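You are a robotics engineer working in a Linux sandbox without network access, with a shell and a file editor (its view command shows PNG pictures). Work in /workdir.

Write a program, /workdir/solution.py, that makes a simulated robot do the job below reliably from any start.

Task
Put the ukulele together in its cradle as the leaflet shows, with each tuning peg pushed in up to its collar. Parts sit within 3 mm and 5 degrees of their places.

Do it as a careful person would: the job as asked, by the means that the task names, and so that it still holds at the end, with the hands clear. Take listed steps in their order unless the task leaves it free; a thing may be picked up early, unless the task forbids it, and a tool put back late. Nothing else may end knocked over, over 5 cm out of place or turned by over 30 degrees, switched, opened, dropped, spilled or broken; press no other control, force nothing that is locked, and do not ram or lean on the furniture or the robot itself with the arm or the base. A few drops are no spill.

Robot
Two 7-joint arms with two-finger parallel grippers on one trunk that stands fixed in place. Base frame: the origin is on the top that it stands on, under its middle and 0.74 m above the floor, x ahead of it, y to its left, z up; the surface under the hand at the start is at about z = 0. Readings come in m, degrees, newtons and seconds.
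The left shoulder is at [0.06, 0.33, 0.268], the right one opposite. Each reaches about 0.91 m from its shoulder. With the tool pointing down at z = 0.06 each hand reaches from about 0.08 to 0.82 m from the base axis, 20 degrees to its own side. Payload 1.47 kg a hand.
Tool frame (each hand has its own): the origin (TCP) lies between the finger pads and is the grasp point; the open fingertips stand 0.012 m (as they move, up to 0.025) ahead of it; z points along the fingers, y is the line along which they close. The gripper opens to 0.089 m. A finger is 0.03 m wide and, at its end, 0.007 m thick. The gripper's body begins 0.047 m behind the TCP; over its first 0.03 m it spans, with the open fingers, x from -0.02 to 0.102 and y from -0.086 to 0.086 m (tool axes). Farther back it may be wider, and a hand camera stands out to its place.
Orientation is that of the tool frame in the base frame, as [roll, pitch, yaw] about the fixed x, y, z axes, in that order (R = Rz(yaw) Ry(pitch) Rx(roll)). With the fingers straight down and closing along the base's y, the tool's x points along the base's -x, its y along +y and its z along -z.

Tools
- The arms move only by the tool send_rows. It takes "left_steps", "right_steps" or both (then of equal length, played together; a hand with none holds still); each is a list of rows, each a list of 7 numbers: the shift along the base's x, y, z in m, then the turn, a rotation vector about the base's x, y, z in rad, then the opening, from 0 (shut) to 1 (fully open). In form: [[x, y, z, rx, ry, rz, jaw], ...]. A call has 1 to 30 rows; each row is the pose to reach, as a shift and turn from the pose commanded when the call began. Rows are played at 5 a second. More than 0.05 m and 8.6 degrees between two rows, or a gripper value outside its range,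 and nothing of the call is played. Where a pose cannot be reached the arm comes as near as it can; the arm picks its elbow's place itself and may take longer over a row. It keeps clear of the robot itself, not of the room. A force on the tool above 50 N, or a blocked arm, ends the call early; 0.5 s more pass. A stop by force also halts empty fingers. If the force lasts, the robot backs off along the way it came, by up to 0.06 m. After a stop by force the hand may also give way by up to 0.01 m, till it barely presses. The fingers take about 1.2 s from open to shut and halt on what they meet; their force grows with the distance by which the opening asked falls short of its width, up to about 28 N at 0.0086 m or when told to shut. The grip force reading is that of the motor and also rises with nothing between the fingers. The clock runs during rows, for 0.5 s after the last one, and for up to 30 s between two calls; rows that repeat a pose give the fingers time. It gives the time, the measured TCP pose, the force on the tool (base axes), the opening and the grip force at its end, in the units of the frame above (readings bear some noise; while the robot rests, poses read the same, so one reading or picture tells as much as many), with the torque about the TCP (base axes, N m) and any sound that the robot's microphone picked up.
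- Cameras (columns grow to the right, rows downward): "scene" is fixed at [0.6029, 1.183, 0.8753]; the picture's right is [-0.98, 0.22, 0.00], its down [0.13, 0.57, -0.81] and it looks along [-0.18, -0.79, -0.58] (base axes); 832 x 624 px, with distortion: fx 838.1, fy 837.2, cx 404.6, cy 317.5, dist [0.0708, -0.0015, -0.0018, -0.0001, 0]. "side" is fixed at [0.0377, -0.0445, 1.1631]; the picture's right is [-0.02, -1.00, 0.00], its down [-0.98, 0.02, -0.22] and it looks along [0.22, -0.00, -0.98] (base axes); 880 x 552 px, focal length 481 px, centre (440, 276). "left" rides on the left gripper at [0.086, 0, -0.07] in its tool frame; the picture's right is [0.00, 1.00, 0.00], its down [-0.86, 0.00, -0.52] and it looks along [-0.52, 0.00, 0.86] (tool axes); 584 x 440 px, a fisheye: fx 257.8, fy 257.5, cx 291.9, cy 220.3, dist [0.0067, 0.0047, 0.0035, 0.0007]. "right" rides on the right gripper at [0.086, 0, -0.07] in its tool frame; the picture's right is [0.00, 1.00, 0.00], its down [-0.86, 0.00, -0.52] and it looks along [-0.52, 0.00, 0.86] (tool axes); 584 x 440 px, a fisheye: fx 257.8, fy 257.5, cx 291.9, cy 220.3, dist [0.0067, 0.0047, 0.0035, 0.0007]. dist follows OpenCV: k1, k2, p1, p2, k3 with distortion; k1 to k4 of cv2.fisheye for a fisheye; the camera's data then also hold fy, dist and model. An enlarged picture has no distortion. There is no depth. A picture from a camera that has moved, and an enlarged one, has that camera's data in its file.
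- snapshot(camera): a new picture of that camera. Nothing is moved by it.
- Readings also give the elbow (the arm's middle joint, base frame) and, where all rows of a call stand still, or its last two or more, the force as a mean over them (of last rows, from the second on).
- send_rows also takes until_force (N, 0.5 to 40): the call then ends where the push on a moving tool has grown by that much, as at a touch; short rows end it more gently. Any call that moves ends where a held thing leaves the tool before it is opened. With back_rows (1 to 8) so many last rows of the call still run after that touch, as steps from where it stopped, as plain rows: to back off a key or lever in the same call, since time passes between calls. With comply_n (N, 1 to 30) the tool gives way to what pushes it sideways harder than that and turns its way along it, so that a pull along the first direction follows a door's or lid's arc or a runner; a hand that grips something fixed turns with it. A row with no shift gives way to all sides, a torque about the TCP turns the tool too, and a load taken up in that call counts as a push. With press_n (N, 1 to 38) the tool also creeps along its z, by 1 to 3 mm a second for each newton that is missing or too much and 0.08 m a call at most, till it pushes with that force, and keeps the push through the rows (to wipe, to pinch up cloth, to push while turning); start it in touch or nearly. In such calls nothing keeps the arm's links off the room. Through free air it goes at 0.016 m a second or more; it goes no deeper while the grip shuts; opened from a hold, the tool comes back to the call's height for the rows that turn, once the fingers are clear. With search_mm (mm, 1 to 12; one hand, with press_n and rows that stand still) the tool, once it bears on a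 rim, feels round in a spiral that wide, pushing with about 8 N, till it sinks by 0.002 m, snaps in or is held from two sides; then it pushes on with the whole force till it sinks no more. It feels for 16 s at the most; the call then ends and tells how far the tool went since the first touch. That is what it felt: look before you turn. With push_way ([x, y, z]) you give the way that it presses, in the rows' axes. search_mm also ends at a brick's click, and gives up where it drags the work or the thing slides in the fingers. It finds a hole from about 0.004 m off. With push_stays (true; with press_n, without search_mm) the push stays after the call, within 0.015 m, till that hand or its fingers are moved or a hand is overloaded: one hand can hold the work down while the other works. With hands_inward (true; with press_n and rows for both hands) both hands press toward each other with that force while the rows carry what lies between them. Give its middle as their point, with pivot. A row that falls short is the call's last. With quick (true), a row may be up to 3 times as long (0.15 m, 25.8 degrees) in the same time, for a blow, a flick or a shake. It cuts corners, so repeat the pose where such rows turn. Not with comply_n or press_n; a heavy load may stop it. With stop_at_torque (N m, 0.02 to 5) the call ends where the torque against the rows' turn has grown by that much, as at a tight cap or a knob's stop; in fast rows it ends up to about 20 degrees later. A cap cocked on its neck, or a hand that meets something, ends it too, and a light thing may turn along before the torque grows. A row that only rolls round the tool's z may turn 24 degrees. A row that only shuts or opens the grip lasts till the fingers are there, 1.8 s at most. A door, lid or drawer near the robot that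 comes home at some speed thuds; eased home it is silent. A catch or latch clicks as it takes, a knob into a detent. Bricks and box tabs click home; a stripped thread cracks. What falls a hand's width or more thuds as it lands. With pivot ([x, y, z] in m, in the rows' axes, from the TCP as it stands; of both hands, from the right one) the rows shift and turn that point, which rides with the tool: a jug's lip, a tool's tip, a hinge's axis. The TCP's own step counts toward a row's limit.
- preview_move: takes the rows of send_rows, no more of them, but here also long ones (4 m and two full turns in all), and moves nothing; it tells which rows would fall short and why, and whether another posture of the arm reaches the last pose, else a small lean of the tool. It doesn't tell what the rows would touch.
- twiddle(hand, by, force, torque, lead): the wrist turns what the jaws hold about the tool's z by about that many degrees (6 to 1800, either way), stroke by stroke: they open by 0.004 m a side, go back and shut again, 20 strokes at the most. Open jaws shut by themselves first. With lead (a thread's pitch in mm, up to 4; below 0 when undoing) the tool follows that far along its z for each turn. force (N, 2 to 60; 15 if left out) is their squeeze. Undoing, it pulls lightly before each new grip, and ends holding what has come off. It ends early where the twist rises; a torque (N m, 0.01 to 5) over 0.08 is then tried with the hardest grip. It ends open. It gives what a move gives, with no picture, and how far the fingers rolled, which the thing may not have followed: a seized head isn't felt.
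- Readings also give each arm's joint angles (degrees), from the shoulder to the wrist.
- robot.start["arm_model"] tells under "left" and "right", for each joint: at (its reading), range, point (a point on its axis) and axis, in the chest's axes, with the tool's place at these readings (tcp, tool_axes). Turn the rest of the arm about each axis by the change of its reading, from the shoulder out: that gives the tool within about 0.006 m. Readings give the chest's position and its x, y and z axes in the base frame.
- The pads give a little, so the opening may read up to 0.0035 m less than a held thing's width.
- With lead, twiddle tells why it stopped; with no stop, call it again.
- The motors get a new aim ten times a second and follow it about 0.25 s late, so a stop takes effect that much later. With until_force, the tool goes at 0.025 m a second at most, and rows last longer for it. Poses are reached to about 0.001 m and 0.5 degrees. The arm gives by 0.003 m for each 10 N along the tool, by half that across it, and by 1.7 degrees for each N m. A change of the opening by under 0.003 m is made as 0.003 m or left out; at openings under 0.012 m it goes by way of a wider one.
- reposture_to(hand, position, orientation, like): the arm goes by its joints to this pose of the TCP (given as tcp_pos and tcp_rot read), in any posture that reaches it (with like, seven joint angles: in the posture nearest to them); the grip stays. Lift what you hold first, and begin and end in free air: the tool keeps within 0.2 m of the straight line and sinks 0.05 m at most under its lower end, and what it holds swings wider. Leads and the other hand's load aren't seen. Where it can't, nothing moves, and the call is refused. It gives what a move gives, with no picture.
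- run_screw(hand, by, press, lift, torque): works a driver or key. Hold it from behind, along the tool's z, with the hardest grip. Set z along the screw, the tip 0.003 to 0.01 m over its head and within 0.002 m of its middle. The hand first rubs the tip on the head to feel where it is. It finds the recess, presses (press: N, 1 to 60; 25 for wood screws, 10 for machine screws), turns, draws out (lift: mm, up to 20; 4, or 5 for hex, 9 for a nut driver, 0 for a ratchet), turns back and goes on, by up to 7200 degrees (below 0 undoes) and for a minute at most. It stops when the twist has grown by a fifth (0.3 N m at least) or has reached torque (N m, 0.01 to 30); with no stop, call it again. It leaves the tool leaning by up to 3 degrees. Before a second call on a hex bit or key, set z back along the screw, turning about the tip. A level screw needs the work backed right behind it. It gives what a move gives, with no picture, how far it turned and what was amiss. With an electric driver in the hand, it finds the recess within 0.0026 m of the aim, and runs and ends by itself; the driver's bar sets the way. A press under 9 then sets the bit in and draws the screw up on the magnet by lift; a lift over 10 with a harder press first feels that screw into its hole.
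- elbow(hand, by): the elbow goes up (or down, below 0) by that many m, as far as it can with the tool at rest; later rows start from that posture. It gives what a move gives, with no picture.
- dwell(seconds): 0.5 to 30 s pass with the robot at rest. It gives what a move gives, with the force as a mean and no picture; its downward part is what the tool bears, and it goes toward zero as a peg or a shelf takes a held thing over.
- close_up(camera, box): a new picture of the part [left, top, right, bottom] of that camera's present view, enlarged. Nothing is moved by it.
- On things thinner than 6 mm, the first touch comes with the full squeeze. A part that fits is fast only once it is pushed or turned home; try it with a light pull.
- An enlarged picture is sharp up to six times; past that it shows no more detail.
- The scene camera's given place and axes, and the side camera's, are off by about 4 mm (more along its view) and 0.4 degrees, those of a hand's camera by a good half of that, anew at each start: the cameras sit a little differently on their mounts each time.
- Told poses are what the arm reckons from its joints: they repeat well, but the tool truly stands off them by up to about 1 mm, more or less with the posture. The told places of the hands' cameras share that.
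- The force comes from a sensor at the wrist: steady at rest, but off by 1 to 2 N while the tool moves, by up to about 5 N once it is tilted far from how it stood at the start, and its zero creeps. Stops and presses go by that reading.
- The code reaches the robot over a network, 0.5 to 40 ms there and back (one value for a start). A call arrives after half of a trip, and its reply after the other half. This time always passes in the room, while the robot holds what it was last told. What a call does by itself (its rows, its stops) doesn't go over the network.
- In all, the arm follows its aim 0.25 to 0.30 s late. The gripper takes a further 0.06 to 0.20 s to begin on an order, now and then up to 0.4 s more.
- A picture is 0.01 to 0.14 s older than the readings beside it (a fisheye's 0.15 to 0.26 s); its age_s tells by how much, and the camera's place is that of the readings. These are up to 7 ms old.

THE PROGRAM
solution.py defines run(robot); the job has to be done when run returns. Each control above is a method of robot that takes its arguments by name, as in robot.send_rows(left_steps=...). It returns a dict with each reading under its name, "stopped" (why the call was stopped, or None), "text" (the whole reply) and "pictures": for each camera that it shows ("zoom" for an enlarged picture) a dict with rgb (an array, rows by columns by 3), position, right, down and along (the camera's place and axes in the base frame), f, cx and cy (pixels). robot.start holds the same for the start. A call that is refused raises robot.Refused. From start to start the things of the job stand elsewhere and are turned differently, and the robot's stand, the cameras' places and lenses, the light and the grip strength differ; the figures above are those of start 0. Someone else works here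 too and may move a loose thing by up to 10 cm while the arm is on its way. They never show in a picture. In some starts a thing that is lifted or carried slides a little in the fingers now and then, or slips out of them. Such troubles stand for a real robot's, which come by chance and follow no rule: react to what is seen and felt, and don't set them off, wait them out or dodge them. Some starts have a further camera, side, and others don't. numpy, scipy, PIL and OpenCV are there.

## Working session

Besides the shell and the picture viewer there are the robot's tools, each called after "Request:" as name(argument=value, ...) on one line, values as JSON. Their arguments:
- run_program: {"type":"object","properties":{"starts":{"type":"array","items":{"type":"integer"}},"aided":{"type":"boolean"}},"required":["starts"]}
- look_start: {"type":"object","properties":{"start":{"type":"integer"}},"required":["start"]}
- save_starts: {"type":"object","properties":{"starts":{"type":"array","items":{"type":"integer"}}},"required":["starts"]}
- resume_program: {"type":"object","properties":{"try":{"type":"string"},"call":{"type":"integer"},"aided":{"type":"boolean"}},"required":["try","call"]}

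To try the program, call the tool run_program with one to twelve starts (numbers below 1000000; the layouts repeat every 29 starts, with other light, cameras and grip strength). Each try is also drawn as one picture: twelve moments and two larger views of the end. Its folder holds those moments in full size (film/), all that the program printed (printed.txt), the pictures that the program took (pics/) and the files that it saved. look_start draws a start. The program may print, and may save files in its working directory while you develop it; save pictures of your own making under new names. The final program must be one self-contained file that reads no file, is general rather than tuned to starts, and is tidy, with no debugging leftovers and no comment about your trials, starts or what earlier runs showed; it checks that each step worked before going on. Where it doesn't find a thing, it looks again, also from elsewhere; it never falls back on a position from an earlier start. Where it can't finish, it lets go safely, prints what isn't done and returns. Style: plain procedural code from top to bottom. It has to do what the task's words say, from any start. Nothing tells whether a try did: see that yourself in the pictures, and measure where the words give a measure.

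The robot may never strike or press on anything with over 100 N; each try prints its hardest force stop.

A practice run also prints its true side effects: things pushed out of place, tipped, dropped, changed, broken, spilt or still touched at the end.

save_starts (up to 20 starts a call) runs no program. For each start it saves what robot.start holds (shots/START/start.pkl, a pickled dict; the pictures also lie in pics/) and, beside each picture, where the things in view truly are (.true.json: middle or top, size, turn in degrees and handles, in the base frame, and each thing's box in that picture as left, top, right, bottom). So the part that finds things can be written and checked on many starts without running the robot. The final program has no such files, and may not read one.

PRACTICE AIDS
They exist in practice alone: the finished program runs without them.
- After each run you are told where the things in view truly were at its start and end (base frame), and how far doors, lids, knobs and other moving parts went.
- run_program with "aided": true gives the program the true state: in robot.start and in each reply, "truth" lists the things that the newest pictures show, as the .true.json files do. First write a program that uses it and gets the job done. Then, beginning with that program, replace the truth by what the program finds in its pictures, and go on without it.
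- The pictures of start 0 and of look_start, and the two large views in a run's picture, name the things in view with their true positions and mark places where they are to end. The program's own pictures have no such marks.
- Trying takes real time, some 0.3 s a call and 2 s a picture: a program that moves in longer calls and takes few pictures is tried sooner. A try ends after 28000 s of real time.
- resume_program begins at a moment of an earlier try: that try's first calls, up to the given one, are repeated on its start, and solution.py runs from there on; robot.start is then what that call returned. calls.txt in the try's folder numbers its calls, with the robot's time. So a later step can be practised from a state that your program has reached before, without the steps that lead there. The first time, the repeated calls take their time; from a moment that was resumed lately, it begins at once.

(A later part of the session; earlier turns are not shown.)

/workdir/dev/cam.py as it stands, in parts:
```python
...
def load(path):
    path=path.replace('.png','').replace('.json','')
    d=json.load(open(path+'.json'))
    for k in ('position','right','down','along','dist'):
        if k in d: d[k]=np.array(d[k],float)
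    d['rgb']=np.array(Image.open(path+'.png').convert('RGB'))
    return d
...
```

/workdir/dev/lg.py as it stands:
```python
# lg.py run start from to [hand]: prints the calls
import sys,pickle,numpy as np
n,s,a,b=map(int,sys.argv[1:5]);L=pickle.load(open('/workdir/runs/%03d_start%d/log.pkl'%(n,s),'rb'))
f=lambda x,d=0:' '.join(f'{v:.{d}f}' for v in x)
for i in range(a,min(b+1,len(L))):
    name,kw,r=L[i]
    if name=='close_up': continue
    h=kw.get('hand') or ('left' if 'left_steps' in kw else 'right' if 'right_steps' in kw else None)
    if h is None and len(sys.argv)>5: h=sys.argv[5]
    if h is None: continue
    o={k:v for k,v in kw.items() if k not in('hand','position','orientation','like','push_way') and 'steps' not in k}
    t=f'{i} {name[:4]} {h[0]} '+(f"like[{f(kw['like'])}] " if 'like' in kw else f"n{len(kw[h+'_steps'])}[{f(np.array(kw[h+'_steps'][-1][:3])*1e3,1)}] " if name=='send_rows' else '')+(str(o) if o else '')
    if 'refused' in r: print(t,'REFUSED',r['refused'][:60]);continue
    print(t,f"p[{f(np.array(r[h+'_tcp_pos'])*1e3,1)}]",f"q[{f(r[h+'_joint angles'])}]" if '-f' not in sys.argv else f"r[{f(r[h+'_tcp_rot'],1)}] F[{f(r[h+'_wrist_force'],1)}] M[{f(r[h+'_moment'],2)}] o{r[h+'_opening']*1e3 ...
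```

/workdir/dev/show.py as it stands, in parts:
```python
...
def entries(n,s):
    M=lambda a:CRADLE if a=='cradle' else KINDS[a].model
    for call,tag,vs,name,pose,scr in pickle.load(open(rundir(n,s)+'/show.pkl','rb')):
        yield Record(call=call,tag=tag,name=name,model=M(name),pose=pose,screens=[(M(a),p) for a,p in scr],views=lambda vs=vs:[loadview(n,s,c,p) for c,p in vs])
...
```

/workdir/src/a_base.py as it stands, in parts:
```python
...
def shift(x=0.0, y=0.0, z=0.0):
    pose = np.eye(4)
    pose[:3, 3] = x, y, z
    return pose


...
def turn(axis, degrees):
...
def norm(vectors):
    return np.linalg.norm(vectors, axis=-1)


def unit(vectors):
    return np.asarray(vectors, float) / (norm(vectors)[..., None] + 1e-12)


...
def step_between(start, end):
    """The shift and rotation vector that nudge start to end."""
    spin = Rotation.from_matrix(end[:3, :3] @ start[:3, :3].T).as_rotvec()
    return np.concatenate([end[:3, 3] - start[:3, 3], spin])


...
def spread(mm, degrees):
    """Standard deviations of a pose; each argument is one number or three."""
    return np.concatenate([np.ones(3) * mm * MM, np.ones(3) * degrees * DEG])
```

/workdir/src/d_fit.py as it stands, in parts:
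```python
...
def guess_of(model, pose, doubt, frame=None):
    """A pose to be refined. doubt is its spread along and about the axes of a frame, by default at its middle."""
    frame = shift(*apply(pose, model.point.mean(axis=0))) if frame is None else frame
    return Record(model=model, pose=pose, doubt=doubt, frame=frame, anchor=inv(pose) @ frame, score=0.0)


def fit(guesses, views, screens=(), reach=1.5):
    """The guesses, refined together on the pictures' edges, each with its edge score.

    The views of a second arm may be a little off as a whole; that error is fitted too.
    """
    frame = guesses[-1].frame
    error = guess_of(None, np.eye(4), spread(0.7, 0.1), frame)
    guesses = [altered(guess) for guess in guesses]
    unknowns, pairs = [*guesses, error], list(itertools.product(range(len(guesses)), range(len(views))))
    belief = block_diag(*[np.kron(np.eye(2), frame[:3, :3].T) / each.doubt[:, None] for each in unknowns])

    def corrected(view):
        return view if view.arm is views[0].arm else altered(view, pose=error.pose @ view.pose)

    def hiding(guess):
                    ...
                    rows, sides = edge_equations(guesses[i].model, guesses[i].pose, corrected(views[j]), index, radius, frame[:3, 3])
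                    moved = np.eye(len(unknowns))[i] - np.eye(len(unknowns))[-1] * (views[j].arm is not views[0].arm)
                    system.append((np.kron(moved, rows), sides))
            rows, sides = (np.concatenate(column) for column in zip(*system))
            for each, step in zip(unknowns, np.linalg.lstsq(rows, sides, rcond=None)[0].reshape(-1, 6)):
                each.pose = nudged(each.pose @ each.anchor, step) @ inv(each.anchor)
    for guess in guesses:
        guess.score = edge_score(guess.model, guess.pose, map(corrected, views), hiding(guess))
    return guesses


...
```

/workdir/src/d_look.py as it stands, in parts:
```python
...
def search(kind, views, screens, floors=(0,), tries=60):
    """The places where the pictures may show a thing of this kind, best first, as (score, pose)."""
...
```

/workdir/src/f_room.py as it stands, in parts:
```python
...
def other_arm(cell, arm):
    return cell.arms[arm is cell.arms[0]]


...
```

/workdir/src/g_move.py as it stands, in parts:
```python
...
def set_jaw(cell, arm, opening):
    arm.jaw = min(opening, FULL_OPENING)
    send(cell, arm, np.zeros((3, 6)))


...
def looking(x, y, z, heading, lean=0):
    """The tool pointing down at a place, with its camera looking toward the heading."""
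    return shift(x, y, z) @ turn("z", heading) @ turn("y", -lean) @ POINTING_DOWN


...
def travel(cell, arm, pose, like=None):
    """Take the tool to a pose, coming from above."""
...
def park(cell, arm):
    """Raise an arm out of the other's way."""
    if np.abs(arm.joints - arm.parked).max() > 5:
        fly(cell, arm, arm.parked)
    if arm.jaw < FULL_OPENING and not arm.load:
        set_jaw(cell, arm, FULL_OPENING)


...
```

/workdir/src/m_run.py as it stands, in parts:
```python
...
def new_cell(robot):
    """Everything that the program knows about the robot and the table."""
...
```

```bash
cd /workdir/dev; python3 lg.py 17 43 262 268 -f; python3 lg.py 17 39 470 481 -f; python3 lg.py 17 39 618 630 -f; sed -n '/\[621\] seen/,$p' ../runs/017_start39/dbg.txt | grep -v sight | head -42 | cut -c1-150; python3 show.py 17 43:231,261 39:473,483,555,621
```

```text
262 send r n3[0.0 0.0 0.0]  p[425.1 -204.2 93.5] r[-169.2 1.4 103.9] F[-0.2 -0.4 0.2] M[0.04 -0.04 0.03] o66.8 
263 send r n6[1.1 -1.5 -36.2]  p[426.2 -205.4 57.5] r[-165.5 -11.4 116.1] F[-0.4 -0.4 -0.2] M[0.07 -0.05 0.01] o66.8 
264 send r n11[-4.8 -2.8 -21.3] {'until_force': 6} p[421.1 -208.5 36.4] r[-165.5 -11.4 116.1] F[-0.1 -0.3 -0.1] M[0.07 -0.02 0.01] o66.8 
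265 send r n3[0.0 0.0 0.0]  p[422.4 -208.0 37.5] r[-165.2 -11.6 116.0] F[-0.2 -0.5 0.7] M[0.10 -0.02 0.00] o0.0 stopped in row 1 (right hand): the held thing left
266 send r n3[0.0 0.0 0.0]  p[422.6 -208.0 37.5] r[-165.3 -11.6 116.0] F[-0.1 -0.5 0.1] M[0.09 -0.01 0.00] o0.0 
267 send r n3[0.0 0.0 0.0]  p[422.7 -208.0 37.6] r[-165.3 -11.6 116.0] F[-0.2 -0.4 -0.3] M[0.09 -0.03 0.00] o66.5 
268 send r n3[3.5 2.3 20.2]  p[426.3 -206.1 57.8] r[-165.5 -11.3 116.1] F[-0.1 -0.3 -0.2] M[0.06 -0.01 0.01] o66.5 
470 send r n5[2.7 0.2 0.0]  p[246.0 -108.9 67.7] r[-179.6 0.1 0.4] F[-0.4 0.4 -0.4] M[-0.07 -0.07 -0.01] o21.1 
471 send r n16[6.6 0.2 0.0] {'until_force': 3} p[252.5 -108.9 67.4] r[-179.1 0.1 0.5] F[-0.7 0.6 0.2] M[-0.10 -0.06 0.01] o21.1 
474 send r n30[29.3 0.8 -0.1] {'until_force': 6} p[253.1 -109.0 67.7] r[-179.2 0.2 0.7] F[-1.1 0.5 0.6] M[-0.06 -0.03 0.00] o21.1 stopped in row 4 (right hand): the force on the to
475 send r n12[0.0 0.0 0.0] {'press_n': 5} p[253.7 -108.8 67.0] r[-179.4 0.1 0.6] F[-5.4 1.1 1.3] M[-0.05 -0.01 0.03] o21.1 
476 send r n12[0.0 0.0 0.0] {'press_n': 10} p[259.3 -108.8 66.6] r[-179.5 0.4 0.6] F[-9.2 0.8 1.4] M[-0.02 0.02 0.05] o21.1 
477 send r n12[0.0 0.0 0.0] {'press_n': 15} p[276.7 -109.6 68.0] r[-179.6 0.1 0.5] F[-8.4 -0.9 4.2] M[-0.05 -0.09 -0.03] o20.8 
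478 send r n12[0.0 0.0 0.0] {'press_n': 2} p[273.9 -109.0 68.1] r[-179.4 0.0 0.1] F[-1.9 -1.8 1.3] M[-0.09 -0.06 -0.10] o20.8 
479 send r n3[0.0 0.0 0.0]  p[274.7 -108.1 68.3] r[-179.4 0.0 0.1] F[-0.2 0.2 0.1] M[-0.05 -0.04 0.01] o28.1 
480 send r n8[0.2 0.3 40.5]  p[274.7 -107.9 108.3] r[-179.4 0.0 0.1] F[0.1 0.7 0.0] M[-0.11 0.01 0.01] o28.1 
481 send r n3[0.0 0.0 0.0]  p[274.6 -107.9 108.0] r[-179.1 0.0 0.1] F[0.1 0.4 -0.2] M[-0.08 0.01 0.00] o88.3 
618 send l n5[-2.0 0.2 -0.1]  p[408.3 -106.9 67.9] r[179.9 0.5 0.9] F[0.3 0.2 0.1] M[-0.02 0.05 0.01] o21.1 
619 send l n15[-6.4 -0.0 -0.0] {'until_force': 3} p[402.4 -107.0 67.5] r[179.9 0.4 1.0] F[0.6 -0.1 0.0] M[-0.08 0.02 0.05] o21.1 
622 send l n30[-29.3 -0.1 0.0] {'until_force': 6} p[391.4 -106.2 69.1] r[179.7 0.1 0.9] F[2.0 0.1 2.0] M[-0.01 0.09 0.02] o21.1 stopped in row 16 (left hand): the force on the to
623 send l n12[0.0 0.0 0.0] {'press_n': 5} p[391.0 -106.4 68.6] r[179.8 0.2 0.8] F[4.3 -0.6 2.0] M[0.01 0.02 0.04] o21.1 
624 send l n12[0.0 0.0 0.0] {'press_n': 10} p[382.3 -106.7 69.1] r[179.8 0.1 0.8] F[8.0 -1.3 0.8] M[-0.04 -0.01 0.07] o21.1 
625 send l n12[0.0 0.0 0.0] {'press_n': 15} p[358.2 -108.7 71.4] r[179.5 -0.2 -0.1] F[8.8 -2.9 2.5] M[-0.06 -0.08 -0.44] o21.1 
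626 send l n12[0.0 0.0 0.0] {'press_n': 2} p[360.1 -108.5 70.9] r[179.8 0.5 0.3] F[2.7 0.6 5.9] M[0.05 0.16 -0.19] o21.1 
627 send l n3[0.0 0.0 0.0]  p[360.4 -108.6 71.1] r[179.8 0.4 0.2] F[0.5 -0.1 0.2] M[0.02 0.08 0.02] o28.1 
628 send l n8[0.6 -0.2 40.1]  p[359.6 -106.8 108.2] r[179.8 0.4 0.7] F[0.2 0.3 0.1] M[-0.04 0.04 0.01] o28.1 
629 send l n3[0.0 0.0 0.0]  p[359.8 -107.1 108.1] r[-179.8 0.3 0.7] F[0.4 0.7 0.2] M[-0.09 0.07 0.02] o88.8 
[621] seen [24.34] [24.33 0.05 -0.12 0.01 0.33 0.79]
[622] SAYS stopped in row 16 (left hand): touch
[622] fed [13.44] [2.0 0.1 2.0]
[623] pressed 5 [13.01] [4.3 -0.6 2.0]
[624] pressed 10 [4.34] [8.0 -1.3 0.8]
[625] pressed 15 [-19.66] [8.8 -2.9 2.5]
[626] pressed 2 [-18.01] [2.7 0.6 5.9]
[631] RESULT peg [-17.32] [17.33 -4.25 -3.43 -0.5 -1.28 -0.51]
[634] plan peg right True 5.21 0.0 21 4.5 [-19.5 0.0 20.93][180.0 0.0 -0.0] [9.0 -5.0 -1.0 160.0 4.0 25.0 4.0]
[645] locate peg 0.85 [394.45 -281.74 18.54][-0.3 0.17 0.35] moved [1.25 2.07]
[645] plan peg right True 4.85 0.0 21 4.5 [-19.5 0.0 20.93][180.0 0.0 -0.0] [2.0 -5.0 7.0 160.0 1.0 25.0 8.0]
[650] grasped 20.8 21 [-0.5 0.4 0.9]
[664] peck [22.37] of 26.5 [22.37 -0.17 -0.4 -0.16 -0.15 -0.24]
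[666] seen [24.2] [24.21 0.27 -0.19 -0.18 -0.57 0.11]
[667] SAYS stopped in row 9 (right hand): touch
[667] fed [21.09] [0.9 0.9 1.9]
[668] pressed 5 [19.87] [4.1 -0.3 1.8]
[669] pressed 10 [5.9] [4.4 -1.9 2.9]
[670] pressed 15 [-11.12] [12.4 -4.5 2.9]
[671] pressed 2 [-7.11] [2.4 -2.5 6.0]
[676] TROUBLE the peg cannot be made out at its seat
[676] plan peg left True 4.17 0.25 21 4.5 [-24.5 0.0 20.93][180.0 0.0 180.0] [55.0 29.0 4.0 104.0 -3.0 46.0 60.0]
[687] locate peg 0.25 [330.66 -148.78 56.15][3.65 1.32 -177.64] moved [8.97 4.63]
[687] TROUBLE the peg is not where it was seen
[699] found peg [(0.41, [331.0, -296.0, 10.0]), (0.27, [525.0, -115.0, 73.0])]
[699] plan peg right False 11.14 3.16 54.5 4.5 [-0.8 -5.0 21.85][180.0 0.0 90.0] [7.0 13.0 14.0 142.0 156.0 -27.0 124.0]
[710] locate peg 0.84 [333.0 -295.7 10.32][-1.13 -3.21 8.3] moved [2.57 6.28]
[710] plan peg right False 9.45 2.1 54.5 4.5 [-0.8 -5.0 19.6][180.0 0.0 90.0] [6.0 -12.0 1.0 171.0 -3.0 17.0 -88.0]
[715] grasped 54.4 54.5 [-0.4 0.2 0.8]
[717] SAYS the right forearm leant on something, up to 50 N
[717] SAYS stopped in row 4 (right hand): the arm was blocked (forearm on something outside)
[717] TROUBLE the right arm did not arrive: stopped in row 4 (right hand): the arm was blocked (forearm on something outside); the commanded pose is n
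[717] real 1498.04 cpu 287.82
```

View /workdir/tmp/a.png

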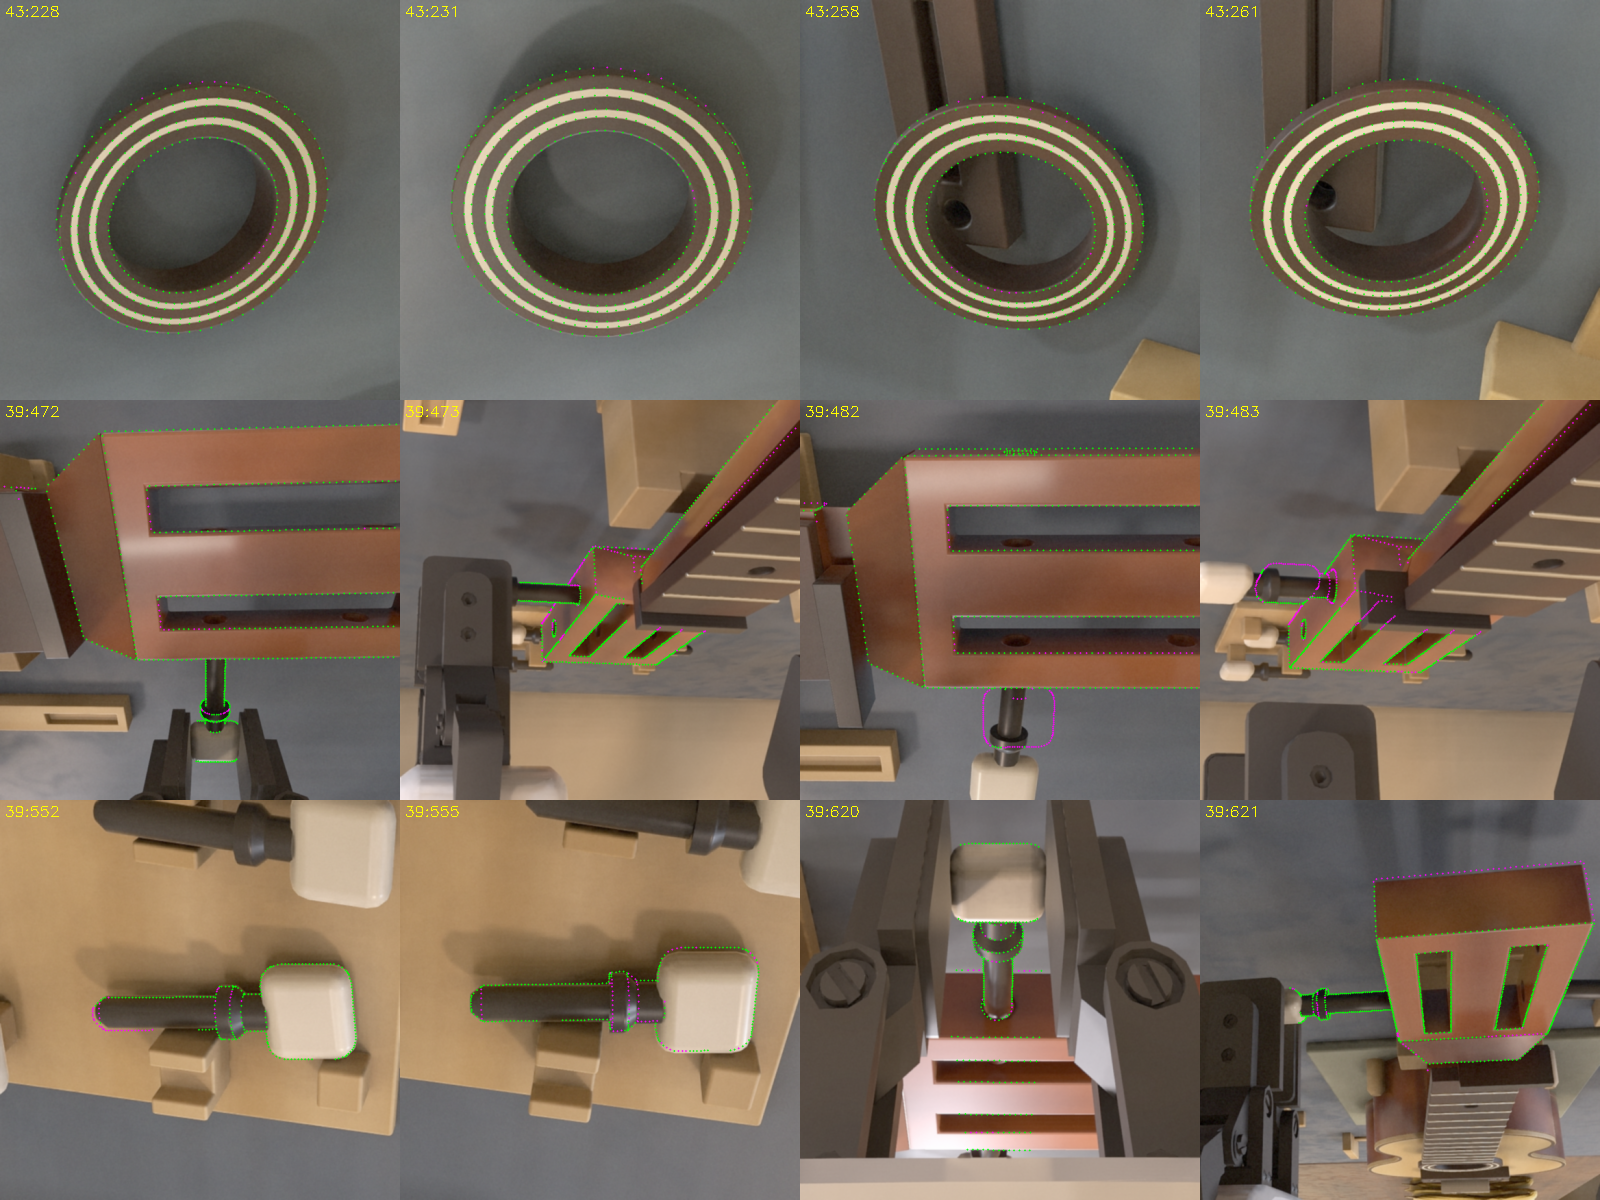

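```bash
cd /workdir/dev; cat xbuild.sh; ls; sed -n '512,522p' ../runs/017_start46/calls.txt | cut -c1-150; python3 - <<'EOF'
import pickle,numpy as np
L=pickle.load(open('/workdir/runs/017_start46/log.pkl','rb'))
for i in range(512,520): print(i,L[i][0],L[i][2].get('clock'))
print(L[0][2]['arm_model']['right']['range'],L[0][2]['arm_model']['left']['range'])
EOF
python3 lg.py 17 39 711 717; sed -n '/plan rosette/,/RESULT fretboard/p' ../runs/017_start39/dbg.txt | grep -E "RESULT|seen|felt|TROUBLE|fed|grasped" | cut -c1-150
```

```text
#!/bin/bash
# xbuild.sh exp.py: src + an experiment (redefining run) + logger -> solution.py
cd /workdir; cat src/*.py "$1" dev/logger.py > solution.py; python3 -m py_compile solution.py && rm -rf __pycache__
ba.py
build.sh
c1.py
c2.py
cal0.pkl
cal7.pkl
cam.py
d7.py
e1.py
e2.py
e3.py
e4.py
ed.py
fit1.pkl
fit2.pkl
k1.py
k2.py
k3.py
k4.py
lg.py
live.py
logger.py
m1.py
m2.py
m3.py
m4.py
mfit.py
mini.py
mk.sh
mock.py
mock_extra.py
old
show.py
t7.py
t8.py
t9.py
tab.py
two.sh
xbuild.sh
512 881.2 s close_up
513 883.5 s send_rows
514 887.0 s send_rows
515 887.1 s close_up
516 887.1 s close_up
512 close_up None
513 send_rows 881.1
514 close_up None
515 close_up None
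516 send_rows 883.5
517 send_rows 887.0
518 close_up None
519 close_up None
[[-175.0, 175.0], [-116.0, 118.0], [-175.0, 175.0], [-3.0, 181.0], [-175.0, 175.0], [-95.0, 178.0], [-175.0, 175.0]] [[-175.0, 175.0], [-116.0, 118.0], [-175.0, 175.0], [-3.0, 181.0], [-175.0, 175.0], [-95.0, 178.0], [-175.0, 175.0]]
711 send r n3[0.0 0.0 0.0]  p[329.0 -295.7 85.3] q[-21 4 39 140 163 -37 114] 
712 send r n4[1.6 -5.0 -33.4]  p[330.8 -300.8 52.5] q[-26 8 37 142 167 -29 104] 
713 send r n11[1.2 0.2 -22.1] {'until_force': 6} p[331.4 -300.5 29.8] q[-21 12 34 142 161 -26 111] 
714 send r n3[0.0 0.0 0.0]  p[331.5 -300.5 30.0] q[-21 12 34 142 161 -26 111] 
715 send r n3[0.0 0.0 0.0]  p[331.5 -300.5 30.0] q[-21 12 34 142 161 -26 111] 
716 send r n8[-0.1 0.0 30.1]  p[331.8 -300.6 60.1] q[-27 7 38 141 169 -31 102] 
717 send r n6[0.2 -0.1 80.5]  p[332.3 -297.7 109.2] q[-76 27 102 143 139 -48 136] stopped in row 4 (right hand): the arm was blocked
[237] grasped 56.9 57.8 [0.2 1.0 0.4]
[253] seen [3.18 3.21 3.26 3.29] [0.29 0.07 3.23 0.06 0.14 0.21]
[254] fed [-0.01 -0.09 -0.04 -0.12] [-0.4 0.8 0.6]
[259] RESULT rosette [-0.33 -0.41 -0.42 -0.5] [0.15 -0.6 -0.42 -0.15 0.16 -0.19]
[275] grasped 24.0 24 [-0.3 0.7 -0.1]
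[296] seen [3.35 3.54] [0.02 0.07 3.45 -0.92 0.19 -0.02]
[297] fed [0.01 0.1] [-0.4 0.6 0.7]
[306] RESULT bridge [-0.23 -0.3] [0.54 0.22 -0.26 -0.27 0.07 -0.0]
[325] grasped 4.0 4 [0.0 0.5 0.5]
[341] seen [1.69 1.45] [0.28 -0.09 1.57 -0.05 0.38 0.28]
[342] fed [0.08 -0.16] [0.0 0.1 0.7]
[351] RESULT saddle [0.13 -0.02] [0.4 -0.21 0.06 -0.61 0.23 0.24]
[368] grasped 6.0 6 [-0.1 0.4 -0.1]
[385] seen [3.08 1.78] [0.75 -0.21 2.44 -0.13 -2.33 0.14]
[386] fed [1.88 0.58] [-0.3 0.3 0.4]
[395] RESULT string guide [1.17 0.73] [0.54 -0.37 -0.95 0.94 -0.82 -2.39]
[413] grasped 41.3 40.7 [0.0 0.4 0.5]
[429] seen [1.82 3.66] [-1.72 -0.53 2.66 -0.98 0.05 -0.16]
[430] fed [1.82 3.67] [0.1 0.5 0.6]
[439] RESULT fretboard [2.4 0.77] [-0.21 0.24 1.64 0.3 0.86 -0.89]
```

```bash
cd /workdir/dev; cat > sw.py <<'EOF'
# sw.py RUN...: send_rows calls in which the elbow swung sideways
import sys,glob,pickle,numpy as np
out=[]
for n in sys.argv[1:]:
  for d in glob.glob('/workdir/runs/%03d_*'%int(n)):
    L=pickle.load(open(d+'/log.pkl','rb'));prev=L[0][2]
    for i,(name,kw,r) in enumerate(L):
        if 'left_tcp_pos' not in r: continue
        if name=='send_rows':
          for h in ('left','right'):
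            if h+'_steps' not in kw: continue
            S=np.array([.06,.33 if h=='left' else -.33])
            def lat(r):
                u=np.array(r[h+'_tcp_pos'][:2])-S;u/=np.linalg.norm(u);e=np.array(r[h+'_elbow'][:2])-S;return u[0]*e[1]-u[1]*e[0]
            out.append((abs(lat(r)-lat(prev)),d[-12:],i,h[0],round(lat(prev),3),round(lat(r),3),np.round(prev[h+'_joint angles']).astype(int).tolist(),np.round(r[h+'_joint angles']).astype(int).tolist()))
        prev=r
for o in sorted(out,reverse=True)[:14]: print(*o[1:])
print(len(out))
EOF
python3 sw.py 13 16 17; python3 show.py 17 39:395,424,429,439; grep -E "^\[(42[0-9]|43[0-9])\]" ../runs/017_start39/dbg.txt | cut -c1-150
```

```text
/017_start39 717 r -0.015 -0.116 [-27, 7, 38, 141, 169, -31, 102] [-76, 27, 102, 143, 139, -48, 136]
/017_start46 328 r -0.079 -0.139 [143, -20, -51, 163, 151, -33, -142] [137, -37, -38, 158, 153, -56, -140]
/017_start43 229 r -0.056 -0.115 [78, -20, -30, 152, 164, -46, -104] [68, -35, -29, 163, 157, -51, -107]
/017_start43 238 r -0.068 -0.115 [68, -20, -38, 166, 157, -33, -99] [63, -37, -28, 160, 160, -55, -99]
/017_start39 100 r -0.051 -0.092 [24, -26, -19, 158, 170, -47, -52] [42, -29, -31, 159, 161, -49, -39]
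/017_start46 327 r -0.043 -0.079 [154, -11, -64, 163, 155, -23, -148] [143, -20, -51, 163, 151, -33, -142]
/017_start39 574 r 0.039 0.074 [102, 10, -109, 146, -157, -35, 58] [112, 18, -122, 144, -152, -45, 52]
/017_start43 216 r -0.068 -0.103 [75, -18, -44, 149, 160, -47, -60] [69, -31, -32, 160, 157, -50, -49]
/017_start39 564 r 0.154 0.187 [135, 38, -116, 170, 62, 41, 44] [139, 55, -133, 166, 48, 62, 50]
/017_start43 222 r -0.081 -0.113 [79, -21, -47, 150, 157, -47, 124] [71, -33, -33, 160, 155, -50, 132]
/017_start39 708 r -0.017 0.014 [-19, 12, 38, 123, 160, -48, 115] [-23, -3, 38, 137, 172, -44, 103]
/017_start46 320 r -0.088 -0.058 [130, -27, -30, 158, 157, -50, -142] [131, -18, -34, 161, 157, -39, -144]
/017_start39 572 r 0.07 0.039 [114, 17, -124, 144, -154, -44, 54] [102, 10, -109, 146, -157, -35, 58]
/017_start43 233 r -0.09 -0.06 [70, -27, -33, 166, 155, -40, -106] [68, -18, -39, 166, 158, -30, -101]
1427
[422] sight 2 [0.77 0.79] host [0.57 0.02 0.97 0.37 0.07 -0.23] part [0.11 0.71 -0.13 -0.16 0.0 -0.18]
[425] sight 2 [0.71 0.8] host [0.64 -0.2 0.3 0.02 0.01 -0.04] part [0.13 -0.21 -0.05 0.05 0.0 0.0]
[427] SAYS stopped in row 15 (left hand): touch
[427] peck [2.23 2.19] of 5.8 [-0.33 -0.13 2.21 0.02 0.04 -0.15]
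[429] sight 2 [0.34 0.8] host [1.12 0.32 -0.09 0.0 -0.04 0.04] part [0.08 0.22 -0.36 0.04 0.99 -0.03]
[429] seen [1.82 3.66] [-1.72 -0.53 2.66 -0.98 0.05 -0.16]
[430] SAYS stopped in row 5 (left hand): touch
[430] fed [1.82 3.67] [0.1 0.5 0.6]
[431] pressed 5 [1.91 3.57] [-0.5 1.3 3.1]
[432] pressed 10 [1.9 3.37] [-2.3 3.4 9.7]
[433] pressed 15 [2.2 3.49] [-3.4 4.8 14.3]
[434] pressed 2 [2.04 3.88] [0.4 0.3 0.5]
[439] sight 2 [0.58 0.81] host [-1.98 -0.92 -0.74 -0.46 0.16 0.38] part [-0.48 0.35 1.42 0.18 -1.39 0.35]
[439] RESULT fretboard [2.4 0.77] [-0.21 0.24 1.64 0.3 0.86 -0.89]
```

View /workdir/tmp/a.png

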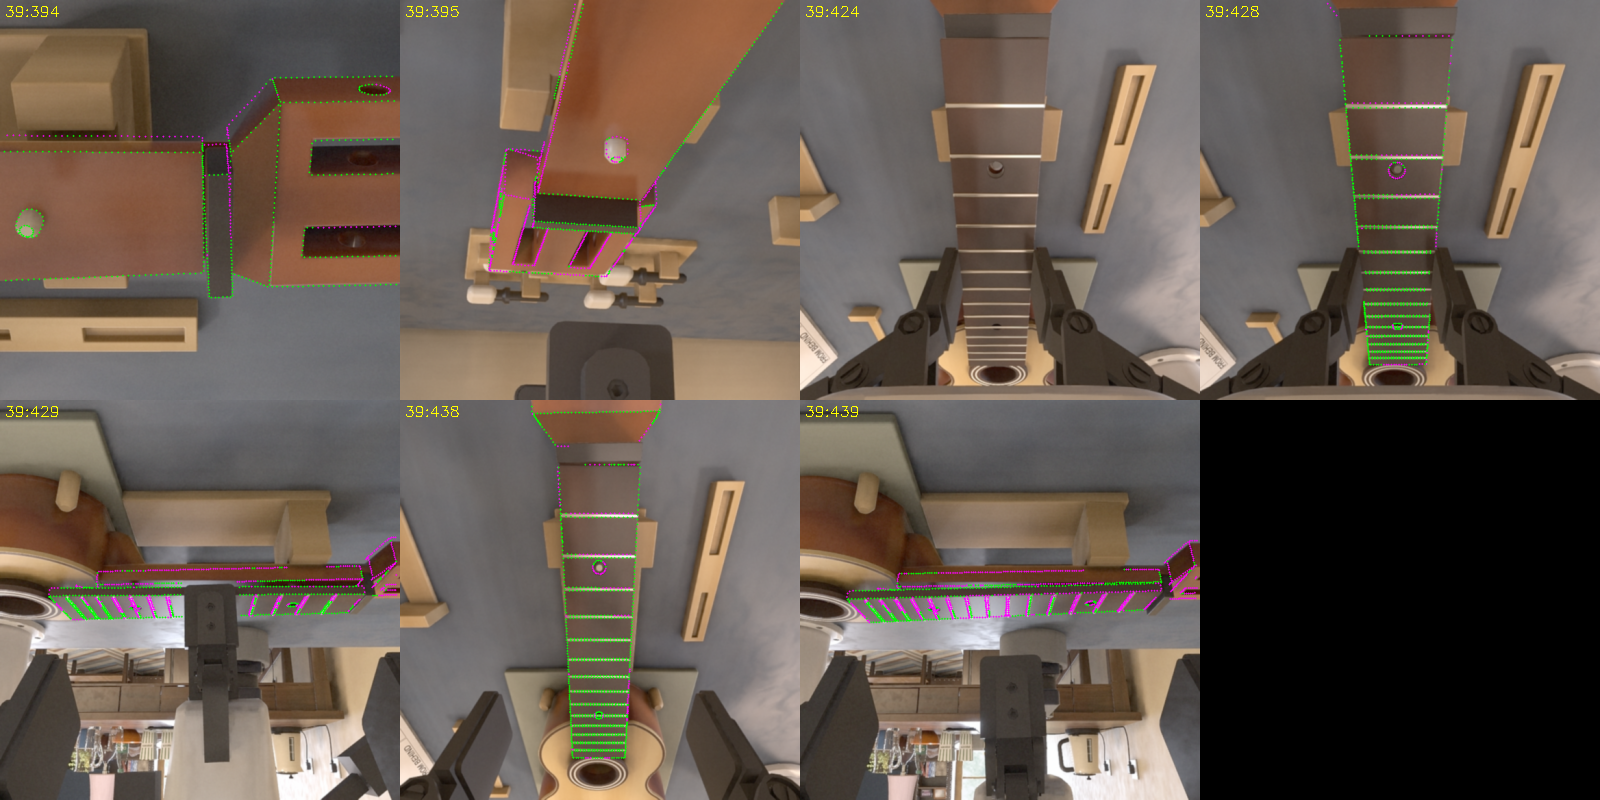

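```bash
cd /workdir/dev; cat > u1.py <<'EOF'
from show import *
import types
src=open('/workdir/src/d_fit.py').read().replace("spread(0.7, 0.1)","ERR").replace("    return guesses\n","    global LAST;LAST=step_between(frame,error.pose@frame)/spread(1,1)\n    return guesses\n")
exec(src)
ERR=spread(2,0.6)
for s in (39,46):
    E=list(entries(17,s));seen=set()
    for h,p in zip(E,E[1:]):
        if h.tag=='host' and (p.name not in seen or p.name=='fretboard'):
            seen.add(p.name);V=h.views()
            g=guess_of(p.model,p.pose,spread(2,2));gh=guess_of(h.model,h.pose,spread(2,(.3,.3,.7)),g.frame)
            a,b=fit([gh,g],V,h.screens,2.5)
            print(s,h.call,p.name,f'{a.score:.2f} {b.score:.2f}','err',LAST.round(2),'host',(step_between(h.pose@gh.anchor,a.pose@gh.anchor)/spread(1,1)).round(2))
EOF
grep -n "def mk" -A8 t7.py; python3 u1.py; python3 show.py 17 39:422,425 46:470
```

```text
6:def mk(c,X=np.eye(4)):
7-    im=cv2.GaussianBlur(c['rgb'].astype(np.float32),(0,0),0.7)
8-    v=Record(told=Tof(c),pose=Tof(c)@X,f=c['f'],centre=np.array([c['cx']-.5,c['cy']-.5]),image=im,grain=4.0,screens=[],fields={},open=np.ones(im.shape[:2],np.float32),hand=c['hand'],tag=c['tag'],i=c['i'])
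9-    if c['tag'] in ('wide','calib'): v.table=table_tint(im)
10-    return v
11-def data(s):
12-    L,P=pics(7,s);tr=L[0][2]['truth'];T={}
13-    for t in tr: T.setdefault(NAMES[t['name']],[]).append(t)
14-    b=T['body'][0]['centre'];T['rack']=[dict(centre=[b[0]+.035,b[1]-.54,.011],tilt=0)]Traceback (most recent call last):
  File "/workdir/dev/u1.py", line 12, in <module>
    a,b=fit([gh,g],V,h.screens,2.5)
        ~~~^^^^^^^^^^^^^^^^^^^^^^^^
  File "<string>", line 130, in fit
  File "<string>", line 124, in corrected
AttributeError: 'types.SimpleNamespace' object has no attribute 'arm'
```

View /workdir/tmp/a.png

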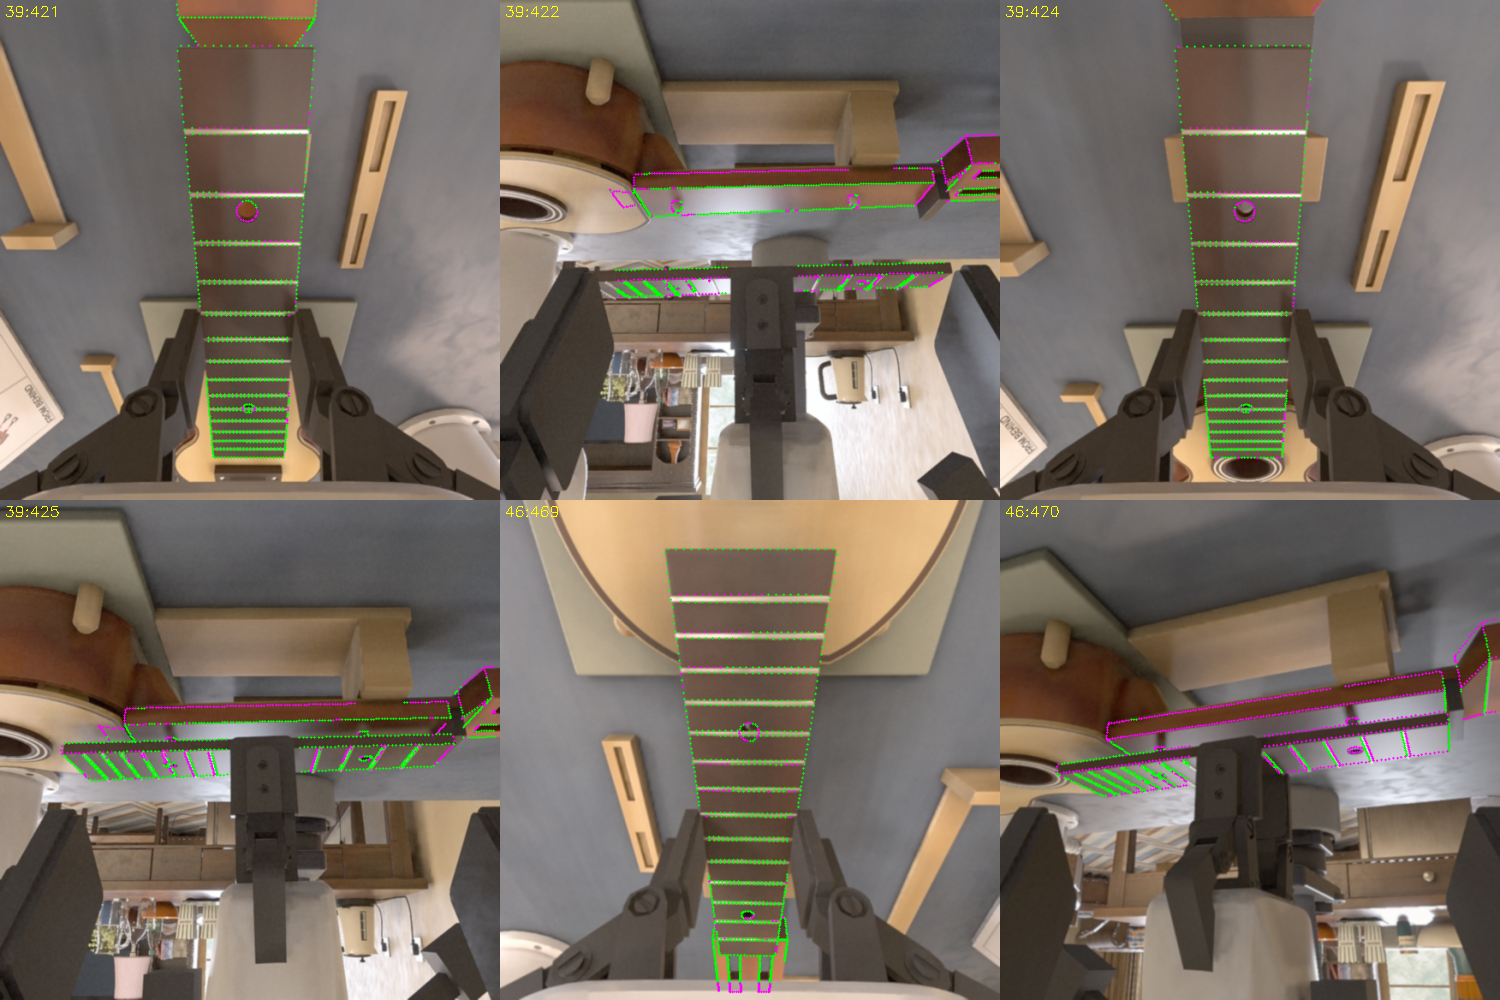

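```bash
cd /workdir/dev; sed -i "s/hand=c\['hand'\],tag/hand=c['hand'],arm=sys.intern(c['hand']),tag/" t7.py; python3 u1.py; cat > /workdir/tmp/x4.py <<'EOF'


import re, pickle
def run(robot):
    cell = new_cell(robot); L, R = cell.arms; out = []
    park(cell, R); park(cell, L)
    def probe(tag, arm, start, end):
        rows = [[*map(float, step_between(arm.aim, shift(*(end - start)[:3, 3] * t) @ start)), arm.jaw / 89] for t in np.linspace(0, 1, 30)]
        t = robot.preview_move(**{arm.name + '_steps': rows})['text']
        m = re.search(r'row (\d+): ([^;]*); short by ([\d.]+)', t)
        if m:
            k = int(m.group(1)); d = (end - start)[:3, 3]
            pose = shift(*(d * (k - 1) / 29 - unit(d) * float(m.group(3)))) @ start
            o = other_arm(cell, arm)
            out.append((tag, k, m.group(2), arm.name, pose, arm.joints, arm.opening, o.joints, o.tool, o.opening))
        else: out.append((tag, 0, t[:200]))
    for jaw in (89, 20):
        travel(cell, L, looking(0.28, -0.2, 0.16, 0)); set_jaw(cell, L, jaw)
        for z in (0.03, 0.12):
            for h in range(-150, 181, 30):
                probe(('ped', jaw, z, h), L, looking(0.06 + 0.17, -0.33 + 0.17, z, h + 45), looking(0.06 + 0.06, -0.33 + 0.06, z, h + 45))
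    park(cell, L)
    for jaw in (89, 20):
        travel(cell, R, looking(0.33, -0.33, 0.14, 0)); set_jaw(cell, R, jaw)
        for z in (0.03, 0.12):
            for h in range(-150, 181, 30):
                o = turn('y', 25) @ looking(0, 0, 0, h)
                probe(('own', jaw, z, h), R, shift(0.3, -0.33, z) @ o, shift(0.12, -0.33, z) @ o)
    for jaw in (20, 89):
        set_jaw(cell, R, jaw); set_jaw(cell, L, jaw)
        for hr in (0, 90):
            travel(cell, R, looking(0.42, -0.12, 0.16, hr)); travel(cell, L, looking(0.42, 0.2, 0.16, 0))
            for lean in (0, 20, 40):
                for h in (0, -90, 90):
                    o = turn('x', -lean) @ looking(0, 0, 0, h)
                    probe(('hand', jaw, hr, lean, h), L, shift(0.42, 0.12, 0.16) @ o, shift(0.42, -0.11, 0.16) @ o)
    pickle.dump(out, open('probe.pkl', 'wb'))
EOF
./xbuild.sh tmp/x4.py
```

```text
39 145 neck 0.91 0.78 err [ 0.64  0.47  0.2  -0.24 -0.06  0.12] host [ 0.06 -0.04  0.08  0.   -0.07  0.03]
39 207 soundboard 0.83 0.78 err [ 0.25 -0.44 -0.11  0.17  0.14  0.21] host [ 0.09 -0.05  0.09  0.1   0.09  0.15]
39 246 rosette 0.81 0.87 err [ 0.17  1.37 -0.78 -0.29 -0.25 -0.09] host [-0.02  0.07  0.06 -0.07 -0.03  0.02]
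39 289 bridge 0.85 0.73 err [-0.13  0.88 -0.57 -0.19 -0.14 -0.03] host [-0.08  0.14  0.03 -0.13 -0.11 -0.01]
39 334 saddle 0.77 0.86 err [-0.34 -2.62  1.38 -0.02  0.09 -0.21] host [ 0.18  0.07  0.45 -0.08  0.04 -0.02]
39 378 string guide 0.74 0.72 err [ 0.17  0.61 -0.17 -0.02 -0.1  -0.18] host [-0.04 -0.06 -0.03  0.06 -0.03 -0.04]
39 422 fretboard 0.76 0.79 err [ 0.7   0.52 -0.19  0.04  0.22  0.  ] host [ 0.51 -0.13  0.11  0.1   0.18 -0.11]
39 425 fretboard 0.70 0.80 err [ 0.79  0.49 -0.03 -0.12 -0.05  0.23] host [ 0.38 -0.11  0.17  0.06  0.03 -0.12]
39 429 fretboard 0.34 0.81 err [ 0.39  1.18 -0.58  0.06  0.16  0.26] host [ 0.12  0.5  -0.57  0.12 -0.05  0.03]
39 439 fretboard 0.69 0.80 err [ 0.58  0.61 -0.03 -0.11  0.08  0.26] host [-0.72  0.27 -0.08 -0.38 -0.12  0.19]
39 466 peg 0.79 0.80 err [-0.3   2.83  0.5  -0.08 -0.02 -0.04] host [-0.05  0.33 -0.27 -0.4  -0.1  -0.02]
46 157 brace 0.86 0.79 err [-0.21  0.04  0.1   0.17 -0.08  0.05] host [-0.01 -0.05  0.03  0.03 -0.02  0.  ]
46 197 neck 0.89 0.81 err [ 1.04 -0.65 -0.57  0.02  0.01  0.14] host [ 0.34  0.01  0.32 -0.05 -0.    0.09]
46 257 soundboard 0.81 0.75 err [ 1.08  0.31 -0.62  0.06  0.09  0.13] host [ 0.13 -0.   -0.02  0.01  0.04  0.09]
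46 297 rosette 0.84 0.81 err [-0.75 -0.15 -0.34 -0.07  0.02 -0.05] host [-0.    0.01  0.02 -0.01  0.   -0.01]
46 342 bridge 0.86 0.70 err [-0.47 -0.26  0.09 -0.05 -0.04 -0.07] host [-0.03  0.01  0.03 -0.01 -0.05 -0.03]
46 383 saddle 0.68 0.84 err [ 1.07  1.83  1.91  0.38 -0.12 -0.33] host [-0.2   0.09  0.41 -0.12 -0.14 -0.03]
46 426 string guide 0.76 0.82 err [-0.12 -1.08 -0.69  0.25  0.13 -0.14] host [-0.02 -0.2  -0.2   0.18  0.11 -0.09]
46 467 fretboard 0.67 0.74 err [-0.12  0.38 -0.83  0.19 -0.19 -0.13] host [-0.7   0.1  -0.26  0.14  0.   -0.22]
46 470 fretboard 0.68 0.77 err [ 1.65 -0.54  0.03  0.06 -0.29  0.22] host [ 0.27 -0.61  0.21  0.15  0.05 -0.09]
46 475 fretboard 0.68 0.72 err [ 1.49 -0.24 -0.42  0.16 -0.05 -0.02] host [ 0.01 -0.09 -0.1  -0.01 -0.07 -0.01]
46 485 fretboard 0.74 0.77 err [ 1.65 -0.42 -0.67  0.06 -0.02  0.01] host [-0.09 -0.2  -0.1  -0.02 -0.01  0.03]
46 512 peg 0.80 0.81 err [-0.61 -0.27  0.58 -0.13  0.19  0.16] host [-0.26 -0.13  0.33 -0.14  0.09  0.16]
```

Request:
run_program(starts=[46], aided=true)

```text
start 46: the program ran to its end; ended at 96 s after 173 calls; force stops 0; side effects: none; picture: runs/018_start46/film.png
truly, at the start (base frame, m): spruce brace middle [0.234, -0.249, 0.008], turned -150.0 degrees; ukulele neck middle [0.475, -0.147, 0.03], turned -90.0 degrees; spruce soundboard middle [0.338, 0.438, 0.021], turned -72.0 degrees; rosette ring middle [0.536, -0.488, 0.006], turned -89.0 degrees; ukulele bridge middle [0.092, -0.172, 0.005], turned -9.0 degrees; fretboard middle [0.48, 0.159, 0.017], turned -90.0 degrees; white saddle middle [0.364, -0.324, 0.008], turned -47.0 degrees; black string guide middle [0.135, 0.027, 0.008], turned 156.0 degrees; tuning peg middle [0.314, -0.382, 0.02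], turned -90.0 degrees; tuning peg middle [0.394, -0.382, 0.02], turned -90.0 degrees; tuning peg middle [0.314, -0.438, 0.02], turned -90.0 degrees; tuning peg middle [0.392, -0.421, 0.011], turned -96.0 degrees; ukulele body middle [0.32, 0.13, 0.034], turned -90.0 degrees; leaflet middle [0.644, -0.065, 0.133], turned -86.0 degrees
truly, at the end (base frame, m): spruce brace middle [0.234, -0.249, 0.008], turned -150.0 degrees; ukulele neck middle [0.475, -0.147, 0.03], turned -90.0 degrees; spruce soundboard middle [0.338, 0.438, 0.021], turned -72.0 degrees; rosette ring middle [0.536, -0.488, 0.006], turned -89.0 degrees; ukulele bridge middle [0.092, -0.172, 0.005], turned -9.0 degrees; fretboard middle [0.48, 0.159, 0.017], turned -90.0 degrees; white saddle middle [0.364, -0.324, 0.008], turned -47.0 degrees; black string guide middle [0.135, 0.027, 0.008], turned 156.0 degrees; tuning peg middle [0.314, -0.382, 0.02], turned -90.0 degrees; tuning peg middle [0.394, -0.382, 0.02], turned -90.0 degrees; tuning peg middle [0.314, -0.438, 0.02], turned -90.0 degrees; tuning peg middle [0.392, -0.421, 0.011], turned -96.0 degrees; ukulele body middle [0.32, 0.13, 0.034], turned -90.0 degrees; leaflet middle [0.644, -0.065, 0.133], turned -86.0 degrees
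```

```bash
cd /workdir/dev
python3 - <<'EOF'
import pickle,numpy as np,itertools
O=pickle.load(open('/workdir/runs/018_start46/probe.pkl','rb'))
for key,g in itertools.groupby(O,lambda o:o[0][:-1]):
    s=''
    for o in g:
        if o[1]==0: s+=f' {o[0][-1]}:ok';continue
        ref=o[8][:2,3] if key[0]=='hand' else np.array([.06,-.33])
        s+=f' {o[0][-1]}:{np.linalg.norm(o[4][:2,3]-ref)*1e3:.0f}'+('' if 'would meet' in o[2] else '?')+('!' if o[1]==1 else '')
    print(key,s)
print(set(o[2] for o in O))
EOF
```

```text
('ped', 89, 0.03)  -150:127 -120:135 -90:162 -60:149 -30:147 0:176 30:157 60:136 90:162 120:149 150:289?! 180:265?!
('ped', 89, 0.12)  -150:135 -120:139 -90:152 -60:141 -30:159 0:172 30:152 60:143 90:151 120:143 150:264?! 180:253?!
('ped', 20, 0.03)  -150:127 -120:129 -90:141 -60:135 -30:147 0:176 30:157 60:136 90:141 120:140 150:289?! 180:266?!
('ped', 20, 0.12)  -150:135 -120:139 -90:138 -60:142 -30:160 0:172 30:152 60:142 90:141 120:143 150:266?! 180:254?!
('own', 89, 0.03)  -150:314?! -120:302?! -90:283?! -60:243?! -30:178 0:153 30:119 60:136 90:139 120:136 150:115 180:97
('own', 89, 0.12)  -150:263?! -120:258?! -90:251?! -60:144 -30:178 0:128 30:106 60:124 90:128 120:125 150:104 180:81
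('own', 20, 0.03)  -150:314?! -120:302?! -90:282?! -60:243?! -30:178 0:152 30:121 60:113 90:121 120:113 150:106 180:332!
('own', 20, 0.12)  -150:263?! -120:258?! -90:251?! -60:146 -30:178 0:128 30:107 60:104 90:106 120:103 150:103 180:265?!
('hand', 20, 0, 0)  0:78 -90:248?! 90:79
('hand', 20, 0, 20)  0:16 -90:254?! 90:17
('hand', 20, 0, 40)  0:ok -90:258?! 90:ok
('hand', 20, 90, 0)  0:77 -90:247?! 90:77
('hand', 20, 90, 20)  0:15 -90:253?! 90:16
('hand', 20, 90, 40)  0:ok -90:259?! 90:ok
('hand', 89, 0, 0)  0:79 -90:247?! 90:78
('hand', 89, 0, 20)  0:16 -90:253?! 90:16
('hand', 89, 0, 40)  0:ok -90:259?! 90:ok
('hand', 89, 90, 0)  0:78 -90:248?! 90:78
('hand', 89, 90, 20)  0:16 -90:253?! 90:17
('hand', 89, 90, 40)  0:ok -90:259?! 90:ok
{"the arm would meet the robot's body", 'every row is in reach', 'the arm would meet the other arm', 'joint 2, 7 at its end (1 is at the shoulder)', 'joint 7 at its end (1 is at the shoulder)'}
```

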